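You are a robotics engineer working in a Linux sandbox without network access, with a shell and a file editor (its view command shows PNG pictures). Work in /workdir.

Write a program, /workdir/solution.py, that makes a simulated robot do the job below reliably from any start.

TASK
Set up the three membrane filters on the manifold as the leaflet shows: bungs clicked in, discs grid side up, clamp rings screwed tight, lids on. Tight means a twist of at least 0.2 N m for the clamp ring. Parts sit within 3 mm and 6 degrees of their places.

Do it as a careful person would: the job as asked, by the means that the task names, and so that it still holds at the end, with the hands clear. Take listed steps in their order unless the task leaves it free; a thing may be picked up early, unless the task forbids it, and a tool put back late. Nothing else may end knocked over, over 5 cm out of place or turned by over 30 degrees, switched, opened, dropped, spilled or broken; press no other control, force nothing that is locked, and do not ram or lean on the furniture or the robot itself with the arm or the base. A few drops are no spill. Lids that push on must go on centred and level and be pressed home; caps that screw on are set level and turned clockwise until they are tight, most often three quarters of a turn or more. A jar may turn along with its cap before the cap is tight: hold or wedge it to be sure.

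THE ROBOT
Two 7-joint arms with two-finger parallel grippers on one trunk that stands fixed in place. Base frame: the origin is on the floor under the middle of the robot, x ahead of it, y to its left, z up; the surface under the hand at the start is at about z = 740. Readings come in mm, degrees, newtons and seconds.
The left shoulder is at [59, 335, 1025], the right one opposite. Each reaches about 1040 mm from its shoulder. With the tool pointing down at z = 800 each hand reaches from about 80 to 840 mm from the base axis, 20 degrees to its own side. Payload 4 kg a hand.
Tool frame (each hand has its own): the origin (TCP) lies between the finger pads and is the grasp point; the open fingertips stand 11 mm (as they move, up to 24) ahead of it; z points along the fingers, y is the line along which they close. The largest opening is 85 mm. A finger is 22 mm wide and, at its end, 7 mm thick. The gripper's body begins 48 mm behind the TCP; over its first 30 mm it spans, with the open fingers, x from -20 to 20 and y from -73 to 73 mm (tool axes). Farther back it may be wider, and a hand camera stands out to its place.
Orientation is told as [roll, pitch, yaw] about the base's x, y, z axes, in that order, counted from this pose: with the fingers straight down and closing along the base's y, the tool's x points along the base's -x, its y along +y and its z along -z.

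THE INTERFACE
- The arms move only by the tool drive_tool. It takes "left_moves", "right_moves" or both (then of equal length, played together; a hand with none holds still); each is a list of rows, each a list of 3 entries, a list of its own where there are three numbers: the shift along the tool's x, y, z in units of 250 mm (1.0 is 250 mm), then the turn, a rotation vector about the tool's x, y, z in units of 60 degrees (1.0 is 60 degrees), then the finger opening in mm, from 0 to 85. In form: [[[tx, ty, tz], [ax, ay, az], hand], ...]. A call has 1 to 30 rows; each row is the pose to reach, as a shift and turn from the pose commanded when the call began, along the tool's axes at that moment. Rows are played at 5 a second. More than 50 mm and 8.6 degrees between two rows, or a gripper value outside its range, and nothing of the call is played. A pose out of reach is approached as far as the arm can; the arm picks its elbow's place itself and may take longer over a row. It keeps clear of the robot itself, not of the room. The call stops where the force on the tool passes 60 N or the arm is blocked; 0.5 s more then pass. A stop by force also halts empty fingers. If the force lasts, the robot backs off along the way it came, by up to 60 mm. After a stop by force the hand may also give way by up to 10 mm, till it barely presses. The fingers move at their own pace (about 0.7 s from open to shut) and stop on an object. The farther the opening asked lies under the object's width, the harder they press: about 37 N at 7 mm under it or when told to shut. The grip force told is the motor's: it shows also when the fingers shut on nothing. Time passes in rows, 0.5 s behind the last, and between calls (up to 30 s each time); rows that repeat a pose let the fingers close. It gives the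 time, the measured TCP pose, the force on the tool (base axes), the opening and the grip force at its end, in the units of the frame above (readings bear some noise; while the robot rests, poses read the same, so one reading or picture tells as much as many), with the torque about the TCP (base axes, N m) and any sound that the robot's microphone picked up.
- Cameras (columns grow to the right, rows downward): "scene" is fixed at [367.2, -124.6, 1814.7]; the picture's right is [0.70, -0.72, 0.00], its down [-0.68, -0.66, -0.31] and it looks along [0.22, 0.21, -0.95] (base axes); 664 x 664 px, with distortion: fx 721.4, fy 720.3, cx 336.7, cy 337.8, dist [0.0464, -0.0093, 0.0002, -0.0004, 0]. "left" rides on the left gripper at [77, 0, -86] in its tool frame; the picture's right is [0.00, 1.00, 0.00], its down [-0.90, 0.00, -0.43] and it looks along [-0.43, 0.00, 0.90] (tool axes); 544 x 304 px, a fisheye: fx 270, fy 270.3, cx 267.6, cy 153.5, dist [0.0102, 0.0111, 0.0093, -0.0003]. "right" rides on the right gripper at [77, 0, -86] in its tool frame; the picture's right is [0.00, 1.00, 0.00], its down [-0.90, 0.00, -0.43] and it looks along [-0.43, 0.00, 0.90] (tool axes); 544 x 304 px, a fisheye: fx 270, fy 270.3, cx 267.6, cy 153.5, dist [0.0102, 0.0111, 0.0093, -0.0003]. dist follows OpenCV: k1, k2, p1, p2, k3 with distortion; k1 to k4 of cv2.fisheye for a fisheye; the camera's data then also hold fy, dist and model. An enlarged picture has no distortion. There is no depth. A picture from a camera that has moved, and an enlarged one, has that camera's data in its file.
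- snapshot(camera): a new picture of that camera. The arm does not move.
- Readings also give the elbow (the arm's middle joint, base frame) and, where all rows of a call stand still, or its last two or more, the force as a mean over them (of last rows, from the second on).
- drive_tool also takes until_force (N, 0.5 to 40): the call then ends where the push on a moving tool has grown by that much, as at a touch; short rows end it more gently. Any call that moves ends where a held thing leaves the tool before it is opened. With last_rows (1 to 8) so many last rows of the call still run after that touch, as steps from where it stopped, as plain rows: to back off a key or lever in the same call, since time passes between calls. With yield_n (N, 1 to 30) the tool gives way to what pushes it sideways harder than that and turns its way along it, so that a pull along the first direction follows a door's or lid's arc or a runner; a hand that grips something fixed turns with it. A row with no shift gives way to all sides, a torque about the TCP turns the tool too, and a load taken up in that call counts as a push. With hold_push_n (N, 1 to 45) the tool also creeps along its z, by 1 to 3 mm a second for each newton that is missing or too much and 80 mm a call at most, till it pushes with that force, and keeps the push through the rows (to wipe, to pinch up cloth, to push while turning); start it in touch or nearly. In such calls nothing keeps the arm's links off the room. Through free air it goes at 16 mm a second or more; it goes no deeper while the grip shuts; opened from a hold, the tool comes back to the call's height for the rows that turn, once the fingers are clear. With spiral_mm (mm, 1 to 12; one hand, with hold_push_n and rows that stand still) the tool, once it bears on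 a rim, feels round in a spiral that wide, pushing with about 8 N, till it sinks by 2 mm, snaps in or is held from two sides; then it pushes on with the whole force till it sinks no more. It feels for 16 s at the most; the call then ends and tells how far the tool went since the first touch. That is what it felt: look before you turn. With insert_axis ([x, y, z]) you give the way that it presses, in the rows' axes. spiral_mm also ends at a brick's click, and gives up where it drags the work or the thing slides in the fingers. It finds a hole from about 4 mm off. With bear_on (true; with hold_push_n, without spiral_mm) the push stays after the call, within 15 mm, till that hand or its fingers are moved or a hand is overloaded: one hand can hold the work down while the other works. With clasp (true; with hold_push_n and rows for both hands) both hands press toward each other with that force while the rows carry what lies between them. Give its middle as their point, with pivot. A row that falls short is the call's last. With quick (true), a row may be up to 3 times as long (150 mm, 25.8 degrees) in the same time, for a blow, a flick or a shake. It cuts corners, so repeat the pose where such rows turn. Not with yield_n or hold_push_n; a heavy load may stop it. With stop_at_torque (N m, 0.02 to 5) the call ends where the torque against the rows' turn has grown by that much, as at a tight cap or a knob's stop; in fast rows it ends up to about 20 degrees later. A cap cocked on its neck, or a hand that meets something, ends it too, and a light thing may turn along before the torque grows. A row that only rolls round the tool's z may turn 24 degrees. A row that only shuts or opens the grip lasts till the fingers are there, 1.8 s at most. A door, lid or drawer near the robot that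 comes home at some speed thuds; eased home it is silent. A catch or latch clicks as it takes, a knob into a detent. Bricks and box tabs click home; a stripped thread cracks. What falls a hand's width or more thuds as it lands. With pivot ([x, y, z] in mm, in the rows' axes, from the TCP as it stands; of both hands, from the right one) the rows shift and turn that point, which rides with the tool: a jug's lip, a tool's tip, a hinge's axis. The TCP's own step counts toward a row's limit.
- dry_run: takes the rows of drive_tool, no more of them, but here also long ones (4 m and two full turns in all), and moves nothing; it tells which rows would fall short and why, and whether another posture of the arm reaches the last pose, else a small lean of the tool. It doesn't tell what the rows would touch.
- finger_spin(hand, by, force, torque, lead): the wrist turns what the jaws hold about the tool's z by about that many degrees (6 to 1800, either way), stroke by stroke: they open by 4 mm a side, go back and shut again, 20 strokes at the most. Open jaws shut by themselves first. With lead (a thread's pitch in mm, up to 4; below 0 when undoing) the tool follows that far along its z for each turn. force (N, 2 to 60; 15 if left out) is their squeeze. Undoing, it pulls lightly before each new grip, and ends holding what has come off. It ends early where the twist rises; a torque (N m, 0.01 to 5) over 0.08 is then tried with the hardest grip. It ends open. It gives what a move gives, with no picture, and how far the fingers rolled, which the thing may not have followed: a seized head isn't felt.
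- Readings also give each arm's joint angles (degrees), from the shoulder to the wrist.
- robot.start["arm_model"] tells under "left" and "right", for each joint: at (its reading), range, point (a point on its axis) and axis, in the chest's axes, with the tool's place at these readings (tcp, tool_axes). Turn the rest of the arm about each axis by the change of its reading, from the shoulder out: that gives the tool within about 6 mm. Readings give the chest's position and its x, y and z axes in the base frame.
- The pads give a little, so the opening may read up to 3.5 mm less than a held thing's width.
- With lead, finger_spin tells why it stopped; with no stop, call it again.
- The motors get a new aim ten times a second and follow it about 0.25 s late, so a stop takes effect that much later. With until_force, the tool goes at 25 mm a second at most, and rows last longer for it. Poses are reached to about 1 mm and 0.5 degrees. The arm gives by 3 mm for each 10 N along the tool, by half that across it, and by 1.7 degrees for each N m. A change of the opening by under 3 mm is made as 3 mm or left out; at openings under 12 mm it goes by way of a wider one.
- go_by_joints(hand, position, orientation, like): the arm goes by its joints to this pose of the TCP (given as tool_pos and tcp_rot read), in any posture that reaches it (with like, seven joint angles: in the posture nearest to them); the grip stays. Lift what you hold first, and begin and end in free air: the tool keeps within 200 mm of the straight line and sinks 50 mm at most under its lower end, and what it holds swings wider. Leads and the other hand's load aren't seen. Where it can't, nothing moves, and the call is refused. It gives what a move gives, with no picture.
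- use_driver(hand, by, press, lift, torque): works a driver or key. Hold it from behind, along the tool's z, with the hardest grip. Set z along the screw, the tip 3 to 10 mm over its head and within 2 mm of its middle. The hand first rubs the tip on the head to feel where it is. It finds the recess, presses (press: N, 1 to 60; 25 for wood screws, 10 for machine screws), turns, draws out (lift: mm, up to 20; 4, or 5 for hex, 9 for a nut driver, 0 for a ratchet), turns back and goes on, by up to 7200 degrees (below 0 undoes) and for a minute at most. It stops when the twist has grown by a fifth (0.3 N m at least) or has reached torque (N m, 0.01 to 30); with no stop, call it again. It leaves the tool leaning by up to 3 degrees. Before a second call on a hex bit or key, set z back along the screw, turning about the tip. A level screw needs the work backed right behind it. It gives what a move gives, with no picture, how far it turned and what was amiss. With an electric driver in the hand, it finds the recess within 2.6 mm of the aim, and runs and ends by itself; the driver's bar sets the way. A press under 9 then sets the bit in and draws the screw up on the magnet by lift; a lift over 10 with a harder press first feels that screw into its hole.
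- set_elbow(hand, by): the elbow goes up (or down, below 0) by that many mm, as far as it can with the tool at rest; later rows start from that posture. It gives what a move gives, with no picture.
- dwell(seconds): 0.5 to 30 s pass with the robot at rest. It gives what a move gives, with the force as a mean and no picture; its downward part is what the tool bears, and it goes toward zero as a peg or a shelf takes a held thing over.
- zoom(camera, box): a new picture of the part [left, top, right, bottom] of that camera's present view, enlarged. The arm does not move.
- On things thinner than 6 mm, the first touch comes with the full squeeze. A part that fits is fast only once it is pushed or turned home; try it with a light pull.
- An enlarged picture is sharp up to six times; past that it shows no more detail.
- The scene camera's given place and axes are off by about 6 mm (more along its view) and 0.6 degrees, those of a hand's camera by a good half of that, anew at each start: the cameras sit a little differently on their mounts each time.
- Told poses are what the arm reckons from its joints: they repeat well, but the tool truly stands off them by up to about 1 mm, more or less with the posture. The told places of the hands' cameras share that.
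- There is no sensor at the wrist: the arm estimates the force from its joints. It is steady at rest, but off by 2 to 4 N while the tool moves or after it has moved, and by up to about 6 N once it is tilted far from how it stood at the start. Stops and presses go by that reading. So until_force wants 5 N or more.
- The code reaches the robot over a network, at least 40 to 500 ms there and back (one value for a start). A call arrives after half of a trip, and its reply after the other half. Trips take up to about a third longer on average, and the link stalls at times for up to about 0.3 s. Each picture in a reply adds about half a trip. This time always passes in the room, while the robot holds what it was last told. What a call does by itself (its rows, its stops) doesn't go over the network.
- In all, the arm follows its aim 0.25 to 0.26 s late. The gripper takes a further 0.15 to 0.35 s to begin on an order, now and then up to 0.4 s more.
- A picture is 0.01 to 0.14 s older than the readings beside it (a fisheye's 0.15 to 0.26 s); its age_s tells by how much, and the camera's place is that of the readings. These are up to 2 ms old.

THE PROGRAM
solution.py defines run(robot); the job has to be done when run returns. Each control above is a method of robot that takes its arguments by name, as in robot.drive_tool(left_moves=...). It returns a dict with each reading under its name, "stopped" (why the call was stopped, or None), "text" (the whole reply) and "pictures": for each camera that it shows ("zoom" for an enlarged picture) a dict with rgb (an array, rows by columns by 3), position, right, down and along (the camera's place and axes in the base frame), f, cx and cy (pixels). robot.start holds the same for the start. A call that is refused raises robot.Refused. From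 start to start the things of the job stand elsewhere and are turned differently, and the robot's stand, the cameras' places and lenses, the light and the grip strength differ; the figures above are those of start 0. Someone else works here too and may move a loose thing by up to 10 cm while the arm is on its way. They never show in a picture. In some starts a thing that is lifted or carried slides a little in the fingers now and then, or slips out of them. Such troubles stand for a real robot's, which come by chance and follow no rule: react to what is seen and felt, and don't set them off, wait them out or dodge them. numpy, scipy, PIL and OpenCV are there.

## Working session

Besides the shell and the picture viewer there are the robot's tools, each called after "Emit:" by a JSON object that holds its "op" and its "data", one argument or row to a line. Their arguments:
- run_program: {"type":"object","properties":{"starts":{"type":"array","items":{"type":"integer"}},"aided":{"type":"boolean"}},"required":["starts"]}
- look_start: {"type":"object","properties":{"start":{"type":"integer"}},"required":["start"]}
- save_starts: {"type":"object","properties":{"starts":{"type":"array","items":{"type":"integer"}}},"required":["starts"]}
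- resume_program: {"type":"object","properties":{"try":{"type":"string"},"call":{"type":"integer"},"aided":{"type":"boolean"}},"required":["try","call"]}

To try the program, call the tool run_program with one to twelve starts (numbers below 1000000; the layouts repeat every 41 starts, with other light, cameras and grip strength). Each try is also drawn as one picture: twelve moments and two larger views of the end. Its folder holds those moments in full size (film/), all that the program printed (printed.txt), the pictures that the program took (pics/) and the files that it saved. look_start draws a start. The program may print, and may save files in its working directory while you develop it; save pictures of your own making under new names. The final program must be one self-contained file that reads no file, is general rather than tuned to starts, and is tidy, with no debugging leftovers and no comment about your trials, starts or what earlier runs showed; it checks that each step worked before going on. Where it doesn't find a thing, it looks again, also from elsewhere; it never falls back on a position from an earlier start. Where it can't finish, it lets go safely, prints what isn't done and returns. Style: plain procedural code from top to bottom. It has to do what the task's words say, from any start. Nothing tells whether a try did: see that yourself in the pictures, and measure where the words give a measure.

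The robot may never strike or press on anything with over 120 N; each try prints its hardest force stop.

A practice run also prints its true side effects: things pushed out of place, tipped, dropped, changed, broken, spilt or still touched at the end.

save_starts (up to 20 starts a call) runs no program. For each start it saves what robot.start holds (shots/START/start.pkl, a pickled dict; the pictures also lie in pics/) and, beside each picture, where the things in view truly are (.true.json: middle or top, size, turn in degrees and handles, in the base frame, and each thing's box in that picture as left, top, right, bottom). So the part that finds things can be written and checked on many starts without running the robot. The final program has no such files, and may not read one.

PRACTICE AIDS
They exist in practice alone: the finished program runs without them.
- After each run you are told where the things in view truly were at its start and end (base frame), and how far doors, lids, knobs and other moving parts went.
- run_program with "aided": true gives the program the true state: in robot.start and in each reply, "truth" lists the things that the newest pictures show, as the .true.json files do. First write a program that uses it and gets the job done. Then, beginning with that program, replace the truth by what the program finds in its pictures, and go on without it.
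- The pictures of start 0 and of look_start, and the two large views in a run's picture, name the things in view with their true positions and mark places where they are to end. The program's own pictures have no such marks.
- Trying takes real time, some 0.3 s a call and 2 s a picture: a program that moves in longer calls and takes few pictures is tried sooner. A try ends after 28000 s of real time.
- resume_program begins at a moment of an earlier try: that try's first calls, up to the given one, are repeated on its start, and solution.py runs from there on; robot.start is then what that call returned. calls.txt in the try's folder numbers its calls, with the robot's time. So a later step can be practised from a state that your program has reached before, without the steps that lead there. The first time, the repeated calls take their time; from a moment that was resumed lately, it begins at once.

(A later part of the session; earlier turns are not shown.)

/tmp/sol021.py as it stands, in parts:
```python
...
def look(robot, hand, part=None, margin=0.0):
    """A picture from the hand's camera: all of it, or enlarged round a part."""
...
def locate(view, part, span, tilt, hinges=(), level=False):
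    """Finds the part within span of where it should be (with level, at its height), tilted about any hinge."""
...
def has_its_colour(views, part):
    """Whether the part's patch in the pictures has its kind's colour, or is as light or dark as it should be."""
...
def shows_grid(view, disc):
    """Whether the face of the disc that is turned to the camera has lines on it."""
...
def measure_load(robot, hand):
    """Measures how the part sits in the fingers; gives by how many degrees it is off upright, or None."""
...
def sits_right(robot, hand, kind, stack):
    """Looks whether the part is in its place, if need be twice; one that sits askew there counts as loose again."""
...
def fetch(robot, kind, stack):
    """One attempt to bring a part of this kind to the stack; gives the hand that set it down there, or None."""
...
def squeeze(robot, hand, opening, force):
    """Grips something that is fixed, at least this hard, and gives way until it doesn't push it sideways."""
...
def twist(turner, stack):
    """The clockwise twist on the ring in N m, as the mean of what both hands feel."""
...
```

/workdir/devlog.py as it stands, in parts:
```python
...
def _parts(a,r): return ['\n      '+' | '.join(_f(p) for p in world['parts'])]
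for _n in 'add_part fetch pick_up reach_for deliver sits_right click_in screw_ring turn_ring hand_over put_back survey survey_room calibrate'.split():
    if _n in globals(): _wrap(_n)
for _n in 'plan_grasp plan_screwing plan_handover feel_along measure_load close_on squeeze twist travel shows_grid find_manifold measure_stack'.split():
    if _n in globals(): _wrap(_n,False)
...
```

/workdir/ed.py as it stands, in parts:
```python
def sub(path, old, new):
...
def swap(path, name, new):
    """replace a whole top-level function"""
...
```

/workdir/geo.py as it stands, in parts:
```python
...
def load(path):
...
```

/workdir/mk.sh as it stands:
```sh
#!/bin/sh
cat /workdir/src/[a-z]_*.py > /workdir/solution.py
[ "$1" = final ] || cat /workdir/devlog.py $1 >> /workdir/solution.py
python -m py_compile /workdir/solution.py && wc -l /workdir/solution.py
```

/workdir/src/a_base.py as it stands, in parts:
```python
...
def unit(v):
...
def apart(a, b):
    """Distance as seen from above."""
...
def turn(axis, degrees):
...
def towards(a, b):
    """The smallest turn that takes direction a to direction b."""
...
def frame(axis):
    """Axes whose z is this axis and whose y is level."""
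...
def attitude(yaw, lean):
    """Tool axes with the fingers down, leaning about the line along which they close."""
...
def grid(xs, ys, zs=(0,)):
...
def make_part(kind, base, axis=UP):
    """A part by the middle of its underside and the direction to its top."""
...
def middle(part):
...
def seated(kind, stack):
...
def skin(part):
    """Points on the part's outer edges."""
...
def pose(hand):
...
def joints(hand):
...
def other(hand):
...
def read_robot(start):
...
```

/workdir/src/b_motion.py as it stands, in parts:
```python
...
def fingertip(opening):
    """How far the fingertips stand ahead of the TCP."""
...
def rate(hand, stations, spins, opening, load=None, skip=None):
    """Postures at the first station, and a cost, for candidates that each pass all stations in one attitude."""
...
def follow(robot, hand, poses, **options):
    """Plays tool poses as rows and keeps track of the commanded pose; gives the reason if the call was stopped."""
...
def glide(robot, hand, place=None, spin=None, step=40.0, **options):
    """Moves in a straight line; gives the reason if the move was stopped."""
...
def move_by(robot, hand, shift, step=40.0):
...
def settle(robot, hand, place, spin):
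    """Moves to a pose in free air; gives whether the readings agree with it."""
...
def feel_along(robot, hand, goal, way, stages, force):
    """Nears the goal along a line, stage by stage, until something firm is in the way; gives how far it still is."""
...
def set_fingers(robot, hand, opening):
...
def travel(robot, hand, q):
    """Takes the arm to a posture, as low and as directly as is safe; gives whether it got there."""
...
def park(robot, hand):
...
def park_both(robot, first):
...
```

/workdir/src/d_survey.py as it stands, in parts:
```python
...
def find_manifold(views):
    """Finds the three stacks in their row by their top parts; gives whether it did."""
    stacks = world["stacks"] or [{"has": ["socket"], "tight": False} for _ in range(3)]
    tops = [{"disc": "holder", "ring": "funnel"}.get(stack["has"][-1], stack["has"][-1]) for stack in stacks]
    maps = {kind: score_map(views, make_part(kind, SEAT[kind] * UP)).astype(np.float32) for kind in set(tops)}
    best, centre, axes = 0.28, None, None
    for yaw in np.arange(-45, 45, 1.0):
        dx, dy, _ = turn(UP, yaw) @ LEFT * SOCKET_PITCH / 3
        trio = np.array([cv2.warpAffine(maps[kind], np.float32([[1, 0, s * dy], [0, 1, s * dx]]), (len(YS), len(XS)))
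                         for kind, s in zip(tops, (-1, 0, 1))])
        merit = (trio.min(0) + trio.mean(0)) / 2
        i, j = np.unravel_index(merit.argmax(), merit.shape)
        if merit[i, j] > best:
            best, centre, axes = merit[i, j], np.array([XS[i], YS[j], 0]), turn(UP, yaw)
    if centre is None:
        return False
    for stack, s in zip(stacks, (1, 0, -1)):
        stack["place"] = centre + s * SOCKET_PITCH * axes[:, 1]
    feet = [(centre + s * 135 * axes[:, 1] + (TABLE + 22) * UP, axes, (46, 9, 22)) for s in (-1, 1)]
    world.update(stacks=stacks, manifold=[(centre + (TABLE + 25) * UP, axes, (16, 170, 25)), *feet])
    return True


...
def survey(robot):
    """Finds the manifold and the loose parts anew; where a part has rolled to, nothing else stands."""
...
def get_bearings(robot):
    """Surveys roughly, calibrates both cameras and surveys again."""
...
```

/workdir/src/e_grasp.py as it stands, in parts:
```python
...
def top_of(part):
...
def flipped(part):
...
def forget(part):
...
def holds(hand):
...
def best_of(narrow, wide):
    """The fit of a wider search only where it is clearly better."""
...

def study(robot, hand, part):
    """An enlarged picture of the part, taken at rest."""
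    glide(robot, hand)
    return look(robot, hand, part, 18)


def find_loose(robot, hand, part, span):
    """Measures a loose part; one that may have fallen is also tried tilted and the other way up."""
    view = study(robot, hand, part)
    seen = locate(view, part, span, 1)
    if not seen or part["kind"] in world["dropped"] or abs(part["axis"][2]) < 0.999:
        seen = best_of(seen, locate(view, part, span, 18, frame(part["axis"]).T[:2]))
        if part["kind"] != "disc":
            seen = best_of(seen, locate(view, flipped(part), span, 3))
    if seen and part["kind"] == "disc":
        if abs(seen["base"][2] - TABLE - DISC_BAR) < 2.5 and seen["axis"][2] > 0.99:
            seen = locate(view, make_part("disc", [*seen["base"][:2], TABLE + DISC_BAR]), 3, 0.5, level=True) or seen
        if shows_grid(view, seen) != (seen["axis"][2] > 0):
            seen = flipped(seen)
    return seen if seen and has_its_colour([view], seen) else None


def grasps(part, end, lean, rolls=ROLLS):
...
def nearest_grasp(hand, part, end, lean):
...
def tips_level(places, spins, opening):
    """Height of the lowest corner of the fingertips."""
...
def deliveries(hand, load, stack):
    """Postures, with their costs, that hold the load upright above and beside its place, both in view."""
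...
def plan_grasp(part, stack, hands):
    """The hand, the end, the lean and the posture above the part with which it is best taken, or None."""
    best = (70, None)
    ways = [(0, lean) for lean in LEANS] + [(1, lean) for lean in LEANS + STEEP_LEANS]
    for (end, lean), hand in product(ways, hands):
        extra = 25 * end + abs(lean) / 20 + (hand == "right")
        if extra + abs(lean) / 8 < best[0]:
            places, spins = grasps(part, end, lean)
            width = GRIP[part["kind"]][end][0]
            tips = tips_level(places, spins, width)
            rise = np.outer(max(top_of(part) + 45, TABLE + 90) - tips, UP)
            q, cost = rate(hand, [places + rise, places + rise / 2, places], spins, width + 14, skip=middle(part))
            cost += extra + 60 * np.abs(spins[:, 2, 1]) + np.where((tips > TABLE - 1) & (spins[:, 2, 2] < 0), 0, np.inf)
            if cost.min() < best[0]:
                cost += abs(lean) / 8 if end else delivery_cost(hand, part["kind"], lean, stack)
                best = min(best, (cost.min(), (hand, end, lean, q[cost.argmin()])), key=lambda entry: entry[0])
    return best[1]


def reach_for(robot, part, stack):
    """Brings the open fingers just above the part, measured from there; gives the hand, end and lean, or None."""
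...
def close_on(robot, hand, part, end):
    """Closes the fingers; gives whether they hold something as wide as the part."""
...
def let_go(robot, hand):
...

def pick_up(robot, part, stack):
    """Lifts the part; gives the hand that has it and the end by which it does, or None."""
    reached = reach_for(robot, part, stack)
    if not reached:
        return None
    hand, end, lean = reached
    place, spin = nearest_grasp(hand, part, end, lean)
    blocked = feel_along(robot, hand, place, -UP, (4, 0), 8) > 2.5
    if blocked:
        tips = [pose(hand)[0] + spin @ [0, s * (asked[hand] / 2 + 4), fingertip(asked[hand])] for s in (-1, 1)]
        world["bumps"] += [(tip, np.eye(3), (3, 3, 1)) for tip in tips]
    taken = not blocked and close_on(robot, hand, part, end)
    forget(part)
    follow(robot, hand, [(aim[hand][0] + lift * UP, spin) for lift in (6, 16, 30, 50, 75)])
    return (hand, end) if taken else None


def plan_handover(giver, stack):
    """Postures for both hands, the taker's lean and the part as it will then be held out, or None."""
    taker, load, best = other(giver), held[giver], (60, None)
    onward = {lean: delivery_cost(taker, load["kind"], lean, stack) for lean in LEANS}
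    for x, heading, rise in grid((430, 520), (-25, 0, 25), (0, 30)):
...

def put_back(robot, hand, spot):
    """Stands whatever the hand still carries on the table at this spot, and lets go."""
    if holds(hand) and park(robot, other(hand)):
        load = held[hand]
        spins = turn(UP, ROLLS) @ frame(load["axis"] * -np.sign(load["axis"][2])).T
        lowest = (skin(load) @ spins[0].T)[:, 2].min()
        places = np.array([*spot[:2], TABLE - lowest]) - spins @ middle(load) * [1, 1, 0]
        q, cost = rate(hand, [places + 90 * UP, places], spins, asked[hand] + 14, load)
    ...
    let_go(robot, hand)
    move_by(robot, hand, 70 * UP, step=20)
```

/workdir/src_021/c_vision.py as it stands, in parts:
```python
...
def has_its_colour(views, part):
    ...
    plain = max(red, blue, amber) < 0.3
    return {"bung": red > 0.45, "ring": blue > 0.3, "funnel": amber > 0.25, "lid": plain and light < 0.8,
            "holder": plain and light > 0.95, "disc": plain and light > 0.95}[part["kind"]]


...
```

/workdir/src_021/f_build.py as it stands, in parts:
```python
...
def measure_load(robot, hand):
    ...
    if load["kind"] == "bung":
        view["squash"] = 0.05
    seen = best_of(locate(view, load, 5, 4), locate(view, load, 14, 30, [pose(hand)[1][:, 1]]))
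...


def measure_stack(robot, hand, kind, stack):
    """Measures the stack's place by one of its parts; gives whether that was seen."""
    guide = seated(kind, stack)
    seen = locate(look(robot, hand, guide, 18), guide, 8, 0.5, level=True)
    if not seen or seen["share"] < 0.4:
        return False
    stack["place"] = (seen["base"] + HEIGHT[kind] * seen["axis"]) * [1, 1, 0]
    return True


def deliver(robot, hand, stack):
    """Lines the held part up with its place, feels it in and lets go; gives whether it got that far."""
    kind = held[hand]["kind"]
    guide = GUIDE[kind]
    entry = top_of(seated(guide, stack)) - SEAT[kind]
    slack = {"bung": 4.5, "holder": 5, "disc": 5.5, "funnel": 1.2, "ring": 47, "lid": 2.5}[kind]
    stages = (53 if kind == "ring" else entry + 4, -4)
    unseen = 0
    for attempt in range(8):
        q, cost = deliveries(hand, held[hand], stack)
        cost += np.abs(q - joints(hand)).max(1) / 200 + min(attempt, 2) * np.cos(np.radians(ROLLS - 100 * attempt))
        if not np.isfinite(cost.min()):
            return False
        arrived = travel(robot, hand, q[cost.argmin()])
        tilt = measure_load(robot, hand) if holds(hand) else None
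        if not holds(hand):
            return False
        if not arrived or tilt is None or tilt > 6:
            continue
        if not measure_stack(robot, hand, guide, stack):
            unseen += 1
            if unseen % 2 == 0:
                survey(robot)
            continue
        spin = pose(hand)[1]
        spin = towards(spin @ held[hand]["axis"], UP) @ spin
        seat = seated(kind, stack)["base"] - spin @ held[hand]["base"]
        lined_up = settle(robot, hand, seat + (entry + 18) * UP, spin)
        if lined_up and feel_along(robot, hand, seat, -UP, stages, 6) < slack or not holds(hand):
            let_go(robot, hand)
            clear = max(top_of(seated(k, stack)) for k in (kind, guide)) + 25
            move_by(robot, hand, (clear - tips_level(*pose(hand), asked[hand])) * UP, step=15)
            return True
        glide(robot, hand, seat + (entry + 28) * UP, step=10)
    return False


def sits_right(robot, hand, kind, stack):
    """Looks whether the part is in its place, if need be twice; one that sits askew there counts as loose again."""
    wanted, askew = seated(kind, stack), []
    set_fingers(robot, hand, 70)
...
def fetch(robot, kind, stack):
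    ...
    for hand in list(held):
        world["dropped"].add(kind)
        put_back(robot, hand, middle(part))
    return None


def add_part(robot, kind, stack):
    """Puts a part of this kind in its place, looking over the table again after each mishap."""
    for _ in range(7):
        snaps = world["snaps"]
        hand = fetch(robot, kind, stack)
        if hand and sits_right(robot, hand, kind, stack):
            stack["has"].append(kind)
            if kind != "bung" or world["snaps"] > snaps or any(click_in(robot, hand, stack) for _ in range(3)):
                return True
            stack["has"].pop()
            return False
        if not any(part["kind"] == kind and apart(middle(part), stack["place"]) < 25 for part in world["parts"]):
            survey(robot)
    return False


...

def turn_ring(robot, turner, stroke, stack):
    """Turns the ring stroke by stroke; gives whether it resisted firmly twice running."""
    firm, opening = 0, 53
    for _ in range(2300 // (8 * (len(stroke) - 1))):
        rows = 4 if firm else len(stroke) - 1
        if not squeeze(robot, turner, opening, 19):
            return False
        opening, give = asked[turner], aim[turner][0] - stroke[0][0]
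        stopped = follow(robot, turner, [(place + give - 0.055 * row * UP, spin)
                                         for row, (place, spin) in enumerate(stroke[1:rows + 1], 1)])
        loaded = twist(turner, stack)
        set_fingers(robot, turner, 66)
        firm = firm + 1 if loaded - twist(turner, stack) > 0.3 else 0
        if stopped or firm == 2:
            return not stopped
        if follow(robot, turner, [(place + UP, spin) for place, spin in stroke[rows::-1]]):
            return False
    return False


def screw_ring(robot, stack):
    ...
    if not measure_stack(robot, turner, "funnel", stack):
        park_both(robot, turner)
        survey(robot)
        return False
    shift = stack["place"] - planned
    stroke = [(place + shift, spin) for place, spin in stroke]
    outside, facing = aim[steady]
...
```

```bash
cd /workdir; cat > /tmp/e2.py <<'E'
from ed import *
sub('c','"funnel": amber > 0.25','"funnel": amber > 0.12')
sub('d','{"has": ["socket"], "tight": False}','{"has": ["socket"], "fast": True}')
swap('e','find_loose','''
def find_loose(robot, hand, part, span):
    """Measures a loose part; one that may have fallen is also tried tilted and the other way up."""
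    kind, view = part["kind"], study(robot, hand, part)
    seen = rests(locate(view, part, span, 1))
    if not seen or kind in world["dropped"] or abs(part["axis"][2]) < 0.999:
        seen = best_of(seen, rests(locate(view, part, span, 18, frame(part["axis"]).T[:2])))
        if kind != "disc":
            seen = best_of(seen, rests(locate(view, flipped(part), span, 3)))
    if seen and kind == "disc":
        if abs(seen["base"][2] - TABLE - DISC_BAR) < 2.5 and seen["axis"][2] > 0.99:
            seen = locate(view, make_part("disc", [*seen["base"][:2], TABLE + DISC_BAR]), 3, 0.5, level=True) or seen
        if shows_grid(view, seen) != (seen["axis"][2] > 0):
            seen = flipped(seen)
    return seen if seen and has_its_colour([view], seen) else None
''')
sub('e','''def study(robot''','''def rests(seen):
    """Marks a fit down by how far it would be sunk into the table or, unless it is a disc, above it."""
    if seen:
        gap = skin(seen)[:, 2].min() - TABLE
        seen["share"] -= 0.015 * np.clip(max(-gap - 2, gap - 6 - DISC_BAR * (seen["kind"] == "disc")), 0, 10)
    return seen


def study(robot''')
sub('e','''        extra = 25 * end + abs(lean) / 20 + (hand == "right")
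''','''        extra = 25 * end + abs(lean) * (0.5 if lies_flat else 0.05) + (hand == "right")
''')
sub('e','''    best = (70, None)
    ways''','''    best, lies_flat = (90, None), part["kind"] == "disc" and top_of(part) < TABLE + DISC_BAR + 2
    ways''')
swap('e','pick_up','''
def pick_up(robot, part, stack):
    """Lifts the part, from another side where a finger lands on something; gives the hand and the end, or None."""
    for _ in range(4):
        reached = reach_for(robot, part, stack)
        if not reached:
            return None
        hand, end, lean = reached
        place, spin = nearest_grasp(hand, part, end, lean)
        blocked = feel_along(robot, hand, place, -UP, (4, 0), 8) > 2.5
        if blocked:
            tips = [pose(hand)[0] + spin @ [0, s * (asked[hand] / 2 + 4), fingertip(asked[hand])] for s in (-1, 1)]
            world["bumps"] += [(tip, np.eye(3), (3, 3, 1)) for tip in tips]
        elif close_on(robot, hand, part, end):
            forget(part)
            world["taken"] = middle(part), spin
        follow(robot, hand, [(aim[hand][0] + lift * UP, spin) for lift in (6, 16, 30, 50, 75)])
        if hand in held:
            return hand, end
    return None
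''')
swap('e','put_back','''
def put_back(robot, hand):
    """Sets whatever the hand still carries down where it was taken from, and lets go."""
    load, (spot, spin) = held[hand], world["taken"]
    world["dropped"].add(load["kind"])
    if holds(hand) and park(robot, other(hand)):
        spins = turn(UP, ROLLS) @ spin
        lowest = (skin(load) @ spin.T)[:, 2].min()
        places = np.array([*spot[:2], TABLE - lowest]) - spins @ middle(load) * [1, 1, 0]
        q, cost = rate(hand, [places + 90 * UP, places + 4 * UP], spins, asked[hand] + 14, load)
        if np.isfinite(cost.min()) and travel(robot, hand, q[cost.argmin()]):
            feel_along(robot, hand, places[cost.argmin()], -UP, (40, 10, -8), 6)
            let_go(robot, hand)
            move_by(robot, hand, 80 * UP, step=20)
    if hand in held:
        let_go(robot, hand)
''')
sub('f','''        view["squash"] = 0.05''','''        view["squash"] = max(34.6 - now[hand + "_opening"], 0) / 38''')
swap('f','measure_stack','''
def measure_stack(robot, hand, kind, stack):
    """Measures the stack's place by one of its parts; gives whether that was seen."""
    view = look(robot, hand, seated(kind, stack), 18)
    seen = locate(view, seated(kind, stack), 8, 0.5, level=True)
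    if not seen or seen["share"] < 0.4:
        return False
    if kind == "disc" and not shows_grid(view, seen) or kind == "lid" and not has_its_colour([view], seen):
        return False
    stack["place"] = (seen["base"] + HEIGHT[kind] * seen["axis"]) * [1, 1, 0]
    return True


def hover(robot, stack, opening, height):
    """Takes an empty hand's fingertips to this height over the stack; gives the hand and that pose, or None."""
    leans, rolls, _ = grid((0, 12, 24, 35), ROLLS).T
    spins, leaning = attitude(rolls, leans), (leans > 0)[:, None]
    tips = stack["place"] + height * UP - 9 * leaning * unit(spins[:, :, 0] * [1, 1, 0])
    places = tips - spins[:, :, 2] * fingertip(opening) + 11 * leaning * spins[:, :, 0]
    choices = []
    for hand in HANDS:
        q, cost = rate(hand, [places + 30 * UP, places], spins, opening, skip=stack["place"])
        cost += leans / 6 + np.abs(q - joints(hand)).max(1) / 30
        choices.append((cost.min(), hand, cost.argmin(), q[cost.argmin()]))
    for cost, hand, best, q in sorted(choices):
        if np.isfinite(cost) and park(robot, other(hand)):
            set_fingers(robot, hand, opening)
            if travel(robot, hand, q):
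                return hand, places[best], spins[best]
    return None


def review(robot, stack):
    """Looks at the stack from above and strikes off the parts that are no longer on it."""
    over = hover(robot, stack, 70, max(top_of(seated(kind, stack)) for kind in stack["has"]) + 10)
    for kind in stack["has"][::-1] if over else ():
        glide(robot, over[0])
        if kind != "ring" and measure_stack(robot, over[0], kind, stack):
            kept = ORDER.index(kind) + 1 + (kind == "funnel")
            stack.update(fast=stack["fast"] or kept < len(stack["has"]), has=stack["has"][:kept])
            return


def work_in(robot, hand, seat):
    """Feels a part that has caught in the mouth of its hole on into it; gives how far it still is."""
    follow(robot, hand, [aim[hand]] * 2, hold_push_n=11, spiral_mm=2.5, insert_axis=(-UP @ aim[hand][1]).tolist())
    return pose(hand)[0][2] - seat[2]
''')
swap('f','deliver','''
def deliver(robot, hand, stack):
    """Lines the held part up with its place, feels it in and lets go; gives whether it got that far."""
    kind = held[hand]["kind"]
    guide = GUIDE[kind]
    entry = top_of(seated(guide, stack)) - SEAT[kind]
    slack = {"bung": 4.5, "holder": 5, "disc": 5.5, "funnel": 1.2, "ring": 47, "lid": 2.5}[kind]
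    stages = (53 if kind == "ring" else entry + 4, -4)
    unseen = 0
    for attempt in range(8):
        q, cost = deliveries(hand, held[hand], stack)
        cost += np.abs(q - joints(hand)).max(1) / 200 + min(attempt, 2) * np.cos(np.radians(ROLLS - 100 * attempt))
        if unseen > 3 or not np.isfinite(cost.min()):
            return False
        arrived = travel(robot, hand, q[cost.argmin()])
        tilt = measure_load(robot, hand) if holds(hand) else None
        if not holds(hand):
            return False
        if not arrived or tilt is None or tilt > 6:
            continue
        if not measure_stack(robot, hand, guide, stack):
            unseen += 1
            if unseen == 2:
                survey(robot)
            continue
        spin = pose(hand)[1]
        spin = towards(spin @ held[hand]["axis"], UP) @ spin
        seat = seated(kind, stack)["base"] - spin @ held[hand]["base"]
        if not settle(robot, hand, seat + (entry + 18) * UP, spin):
            continue
        left = feel_along(robot, hand, seat, -UP, stages, 6)
        if kind in ("bung", "holder") and slack < left < entry - 1 and holds(hand):
            left = work_in(robot, hand, seat)
        if left < slack or not holds(hand):
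            let_go(robot, hand)
            clear = max(top_of(seated(k, stack)) for k in (kind, guide)) + 25
            move_by(robot, hand, (clear - tips_level(*pose(hand), asked[hand])) * UP, step=15)
            return True
        glide(robot, hand, seat + (entry + 28) * UP, step=10)
    return False
''')
swap('f','click_in','''
def click_in(robot, stack):
    """Presses the bung with the shut fingertips, harder and harder; gives whether it was heard to snap in."""
    over = world["snaps"] == stack["snaps"] and hover(robot, stack, 0, top_of(seated("bung", stack)))
    if over:
        hand, place, spin = over
        settle(robot, hand, place + 12 * UP, spin)
        idle = now[hand + "_wrist_force"][2]
        if abs(feel_along(robot, hand, place, -UP, (5, -5), 6)) < 4:
            for _ in range(12):
                push = now[hand + "_wrist_force"][2] - idle
                if world["snaps"] > stack["snaps"] or push > 52:
                    break
                if move_by(robot, hand, -np.clip((54 - push) / 4, 1.5, 7) * UP, step=3):
                    break
        move_by(robot, hand, 55 * UP, step=12)
    return world["snaps"] > stack["snaps"]
''')
sub('f','''        world["dropped"].add(kind)
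        put_back(robot, hand, middle(part))
''','''        put_back(robot, hand)
''')
swap('f','add_part','''
def add_part(robot, kind, stack):
    """Puts a part of this kind in its place, looking over the table and the stack again after each mishap."""
    for _ in range(5):
        stack["snaps"] = world["snaps"]
        hand = fetch(robot, kind, stack)
        if hand and sits_right(robot, hand, kind, stack):
            stack.update(has=stack["has"] + [kind], fast=kind not in ("bung", "ring"))
            return
        if not any(part["kind"] == kind and apart(middle(part), stack["place"]) < 25 for part in world["parts"]):
            survey(robot)
            review(robot, stack)
        if len(stack["has"]) < ORDER.index(kind):
            return
''')
swap('f','turn_ring','''
def turn_ring(robot, turner, stroke, stack):
    """Turns the ring stroke by stroke; gives whether it came to resist firmly."""
    opening = 53
    for _ in range(2300 // (8 * (len(stroke) - 1))):
        if not squeeze(robot, turner, opening, 19):
            return False
        opening, give = asked[turner], aim[turner][0] - stroke[0][0]
        stopped = follow(robot, turner, [(place + give - 0.055 * row * UP, spin)
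                                         for row, (place, spin) in enumerate(stroke[1:], 1)])
        loaded = twist(turner, stack)
        set_fingers(robot, turner, 66)
        if stopped or loaded - twist(turner, stack) > 0.42:
            return not stopped
        if follow(robot, turner, [(place + UP, spin) for place, spin in stroke[::-1]]):
            return False
    return False
''')
sub('f','''        park_both(robot, turner)
        survey(robot)
        return False
''','''        park_both(robot, turner)
        survey(robot)
        review(robot, stack)
        return False
''')
swap('f','run','''
def build(robot):
    """Goes through the leaflet's steps, each for all the stacks that are ready for it."""
    for before, kind in zip(ORDER, ORDER[1:]):
        for stack in world["stacks"]:
            if stack["has"][-1] == before and stack["fast"]:
                add_part(robot, kind, stack)
            for _ in range(3):
                if stack["has"][-1] == kind and not stack["fast"] and (click_in if kind == "bung" else screw_ring)(robot, stack):
                    stack["fast"] = True


def withdraw(robot):
    """Lets go of everything and takes both hands out of the way."""
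    for hand in HANDS:
        if hand in held:
            put_back(robot, hand)
        elif holds(hand):
            let_go(robot, hand)
            move_by(robot, hand, -85 * aim[hand][1][:, 2], step=15)
    park_both(robot, "left")


def still_to_do():
    undone = [] if world["stacks"] else ["the manifold wasn't found"]
    for name, stack in zip(("left", "middle", "right"), world["stacks"]):
        undone += [f"{name} filter: {stack['has'][-1]} not fast"] * (not stack["fast"])
        undone += [f"{name} filter: no {kind}" for kind in ORDER if kind not in stack["has"]]
    return undone


def run(robot):
    read_robot(robot.start)
    try:
        for _ in range(3 * get_bearings(robot)):
            build(robot)
            for stack in world["stacks"]:
                review(robot, stack)
            if not still_to_do():
                break
    except robot.Refused as refusal:
        print("Stopped by a refused move:", refusal)
    withdraw(robot)
    print("Not done: " + "; ".join(still_to_do()) if still_to_do() else "All three filters are set up.")
''')
E
python /tmp/e2.py; ./mk.sh; sed -n 1,60p t1.py; sed -n 1,30p dat.py; ls /tmp/w*.pkl
```

```text
1566 /workdir/solution.py
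from lib import *
import time, truth
MM=pickle.load(open('mounts.pkl','rb'))
for s in SS[:12]:
    t0=time.time(); d=D(s); read_robot(d['start']); mount['left']=MM[s]; V=sviews(d)
    find_manifold(V)
    find_parts(V); find_room(V)
    pickle.dump(dict(world),open(f'/tmp/w{s}.pkl','wb'))
    print(s,len(world['parts']),round(time.time()-t0,1),min(p['score'] for p in world['parts']).round(2),[b[0].round() for b in world['boxes'][0:2]],flush=True)
import pickle, glob, numpy as np, cv2
SS=[0,4,5,7,10,14,19,23,26,31,33,37]
def D(s): return pickle.load(open(glob.glob(f'/workdir/runs/01[78]_start{s}/**/data.pkl',recursive=True)[0],'rb'))
def save(n,im): cv2.imwrite(n,np.ascontiguousarray(im[:,:,::-1]))
def tile(ims,c):
    h=max(i.shape[0] for i in ims); w=max(i.shape[1] for i in ims); r=(len(ims)+c-1)//c; W=np.zeros((h*r,w*c,3),np.uint8)
    for k,i in enumerate(ims): W[k//c*h:k//c*h+i.shape[0],k%c*w:k%c*w+i.shape[1]]=i
    return W
/tmp/w0.pkl
/tmp/w10.pkl
/tmp/w14.pkl
/tmp/w19.pkl
/tmp/w23.pkl
/tmp/w26.pkl
/tmp/w31.pkl
/tmp/w33.pkl
/tmp/w37.pkl
/tmp/w4.pkl
/tmp/w5.pkl
/tmp/w7.pkl
```

```bash
cd /workdir; ls; wc -l src/*; cat mk.sh; cat devlog.py; cat t1.py; cat t2.py
```

```text
__pycache__
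dat.py
devlog.py
ed.py
exp.py
expbase.py
geo.py
lg.sh
lib.py
lib0.py
m1.png
m2.png
m3.png
mk.sh
mont.py
mounts.pkl
obs.pkl
ov.sh
pics
pk.pkl
runs
shots
solution.py
src
src_018
src_021
start0
t1.py
t10.py
t11.py
t2.py
t3.py
t4.py
t5.py
t6.py
t7.py
t8.py
t9.py
truth.py
  225 src/a_base.py
  244 src/b_motion.py
  223 src/c_vision.py
  239 src/d_survey.py
  254 src/e_grasp.py
  320 src/f_build.py
 1505 total
#!/bin/sh
cat /workdir/src/[a-z]_*.py > /workdir/solution.py
[ "$1" = final ] || cat /workdir/devlog.py $1 >> /workdir/solution.py
python -m py_compile /workdir/solution.py && wc -l /workdir/solution.py


# ---- dev wrapper
import pickle, time, traceback
_L=open('log.txt','w'); _V=[]; _depth=[0]; _calls=[0]; _LIMIT=[1900]
def _f(x):
    if isinstance(x,dict) and 'kind' in x: return f"{x['kind']}@{_f(x['base'])}^{_f(np.round(np.degrees(np.arcsin(np.clip(x['axis'][:2],-1,1))),1))}{'v' if x['axis'][2]<0 else ''}"+(f" sh{x['share']:.2f}" if 'share' in x else '')+(f" sc{x['score']:.2f}" if 'score' in x else '')
    if isinstance(x,dict) and 'has' in x: return 'stack'+_f(x['place'])
    if isinstance(x,dict): return '{}'
    if isinstance(x,np.ndarray): return '['+' '.join(f'{a:.1f}' for a in x.ravel())+']' if x.size<8 else 'M'
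    if isinstance(x,(list,tuple)): return '('+','.join(_f(a) for a in x)+')' if len(x)<9 else f'list{len(x)}'
    if isinstance(x,(float,np.floating)): return f'{x:.2f}'
    if isinstance(x,(str,int,bool,np.bool_,np.integer)) or x is None: return str(x)
    return ''
def _log(*a): _L.write(f"{_calls[0]:4d} {now.get('t',0):6.1f} "+' '*_depth[0]+' '.join(str(x) for x in a)+'\n'); _L.flush()
def _wrap(name,pre=True,post=None):
    g=globals()[name]
    def w(*a,**k):
        if pre: _log('>',name,*[_f(x) for x in a])
        _depth[0]+=1
        try: r=g(*a,**k)
        finally: _depth[0]-=1
        _log('<',name,*([] if pre else [_f(x) for x in a]),'=',_f(r),*(post(a,r) if post else []))
        return r
    globals()[name]=w
def _keep(a,r):
    v=a[0]
    if 'jpg' not in v: v['jpg']=cv2.imencode('.jpg',v['rgb'],[1,93])[1]; v['id']=_calls[0]
    _V.append(({k:x for k,x in v.items() if isinstance(k,str) and k not in('rgb','smooth')},a[1:],r,mount[v['hand']].copy())); return ['#%d'%(len(_V)-1)]
def _parts(a,r): return ['\n      '+' | '.join(_f(p) for p in world['parts'])]
for _n in 'add_part fetch pick_up reach_for deliver sits_right click_in screw_ring turn_ring hand_over put_back survey survey_room calibrate'.split():
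    if _n in globals(): _wrap(_n)
for _n in 'plan_grasp plan_screwing plan_handover feel_along measure_load close_on squeeze twist travel shows_grid find_manifold measure_stack'.split():
    if _n in globals(): _wrap(_n,False)
_wrap('locate',False,_keep); _wrap('find_parts',False,_parts); _wrap('solve_mount',False,lambda a,r:[np.round(mount[a[0]],2)])
_wrap('find_room',False,lambda a,r:[_f(b[0]) for b in world['room']+world['clutter']])
class _Robot:
    def __init__(s,r): s.r=r; s.start=r.start; s.Refused=r.Refused
    def __getattr__(s,n):
        def call(**k):
            try: r=getattr(s.r,n)(**k)
            except s.Refused as e: _log('REFUSED',n,str(e)[:200]); raise
            _calls[0]+=1
            if r.get('t',0)>_LIMIT[0]: raise TimeoutError('dev limit')
            if n in('drive_tool','go_by_joints','dwell'):
                h=k.get('hand') or ('left' if 'left_moves' in k else 'right')
                ex=[l[:110] for l in r['text'].split('\n') if l.startswith('heard') or 'short' in l]
                _log('.',n[0],h[0],r[h+'_tool_pos'],r[h+'_tcp_rot'],'F',r[h+'_wrist_force'],'op',r[h+'_opening'],r[h+'_finger_force'],'q3',r[h+'_joint angles'][2],*ex,('TOUCH' if TOUCHED in r['stopped'] else 'STOP '+r['stopped'][:150]) if r['stopped'] else '')
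            elif r.get('truth') and n=='zoom': _log('T',[(t['name'].split()[-1],t['centre'],t['tilt']) for t in r['truth']][:6])
            return r
        return call
_run=run
def _save(): pickle.dump(dict(V=_V,S=_S,world=world,mount=mount,arms=arms,lens=lens),open('dev.pkl','wb'))
_S=[]
_fp=find_parts
def find_parts(views):
    _S.append(([{k:x for k,x in v.items() if isinstance(k,str) and k!='smooth'} for v in views],mount['left'].copy(),[dict(s,has=list(s['has'])) for s in world['stacks']])); _fp(views)
def run(robot):
    try: _run(_Robot(robot))
    except Exception: _log(traceback.format_exc()); print(traceback.format_exc()[-400:])
    _save(); print('t',now['t'],'calls',_calls[0])
from lib import *
import time, truth
MM=pickle.load(open('mounts.pkl','rb'))
for s in SS[:12]:
    t0=time.time(); d=D(s); read_robot(d['start']); mount['left']=MM[s]; V=sviews(d)
    find_manifold(V)
    find_parts(V); find_room(V)
    pickle.dump(dict(world),open(f'/tmp/w{s}.pkl','wb'))
    print(s,len(world['parts']),round(time.time()-t0,1),min(p['score'] for p in world['parts']).round(2),[b[0].round() for b in world['boxes'][0:2]],flush=True)
from lib import *
import time,sys
for s in map(int,sys.argv[1:]):
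    d=D(s); read_robot(d['start']); world.update(pickle.load(open(f'/tmp/w{s}.pkl','rb'))); out=[]; t0=time.time()
    for kind in ORDER[1:]:
        for st in world['stacks']:
            part=min([p for p in world['parts'] if p['kind']==kind],key=lambda p:apart(middle(p),st['place']))
            pl=plan_grasp(part,st,HANDS)
            out.append(f"{kind[0]}:"+(f"{pl[0][0].upper()}{pl[2]}{'v' if pl[1] else ''}" if pl else 'NONE'+str(middle(part).round())))
            forget(part)
            if pl and pl[1]:
                P,R,_,_=forward(pl[0],pl[3][None]); pp,ss=grasps(part,1,pl[2]); i=(ss*R[0]).sum((1,2)).argmax(); held[pl[0]]=relative(part,pp[i],ss[i]); asked[pl[0]]=36
                t1=time.time(); ph=plan_handover(pl[0],st); out.append(f"HO{ph and ph[2]}({time.time()-t1:.0f}s)"); held.clear()
            st['has'].append(kind)
            if kind=='ring':
                t1=time.time(); ps=plan_screwing(st); out.append(f"[{ps[0][0].upper()} n{len(ps[1])-1} l{angle(-ps[1][0][1][:,2],UP):.0f} {time.time()-t1:.0f}s]" if ps else '[NONE]')
    print(s,' '.join(out),round(time.time()-t0),flush=True)
```

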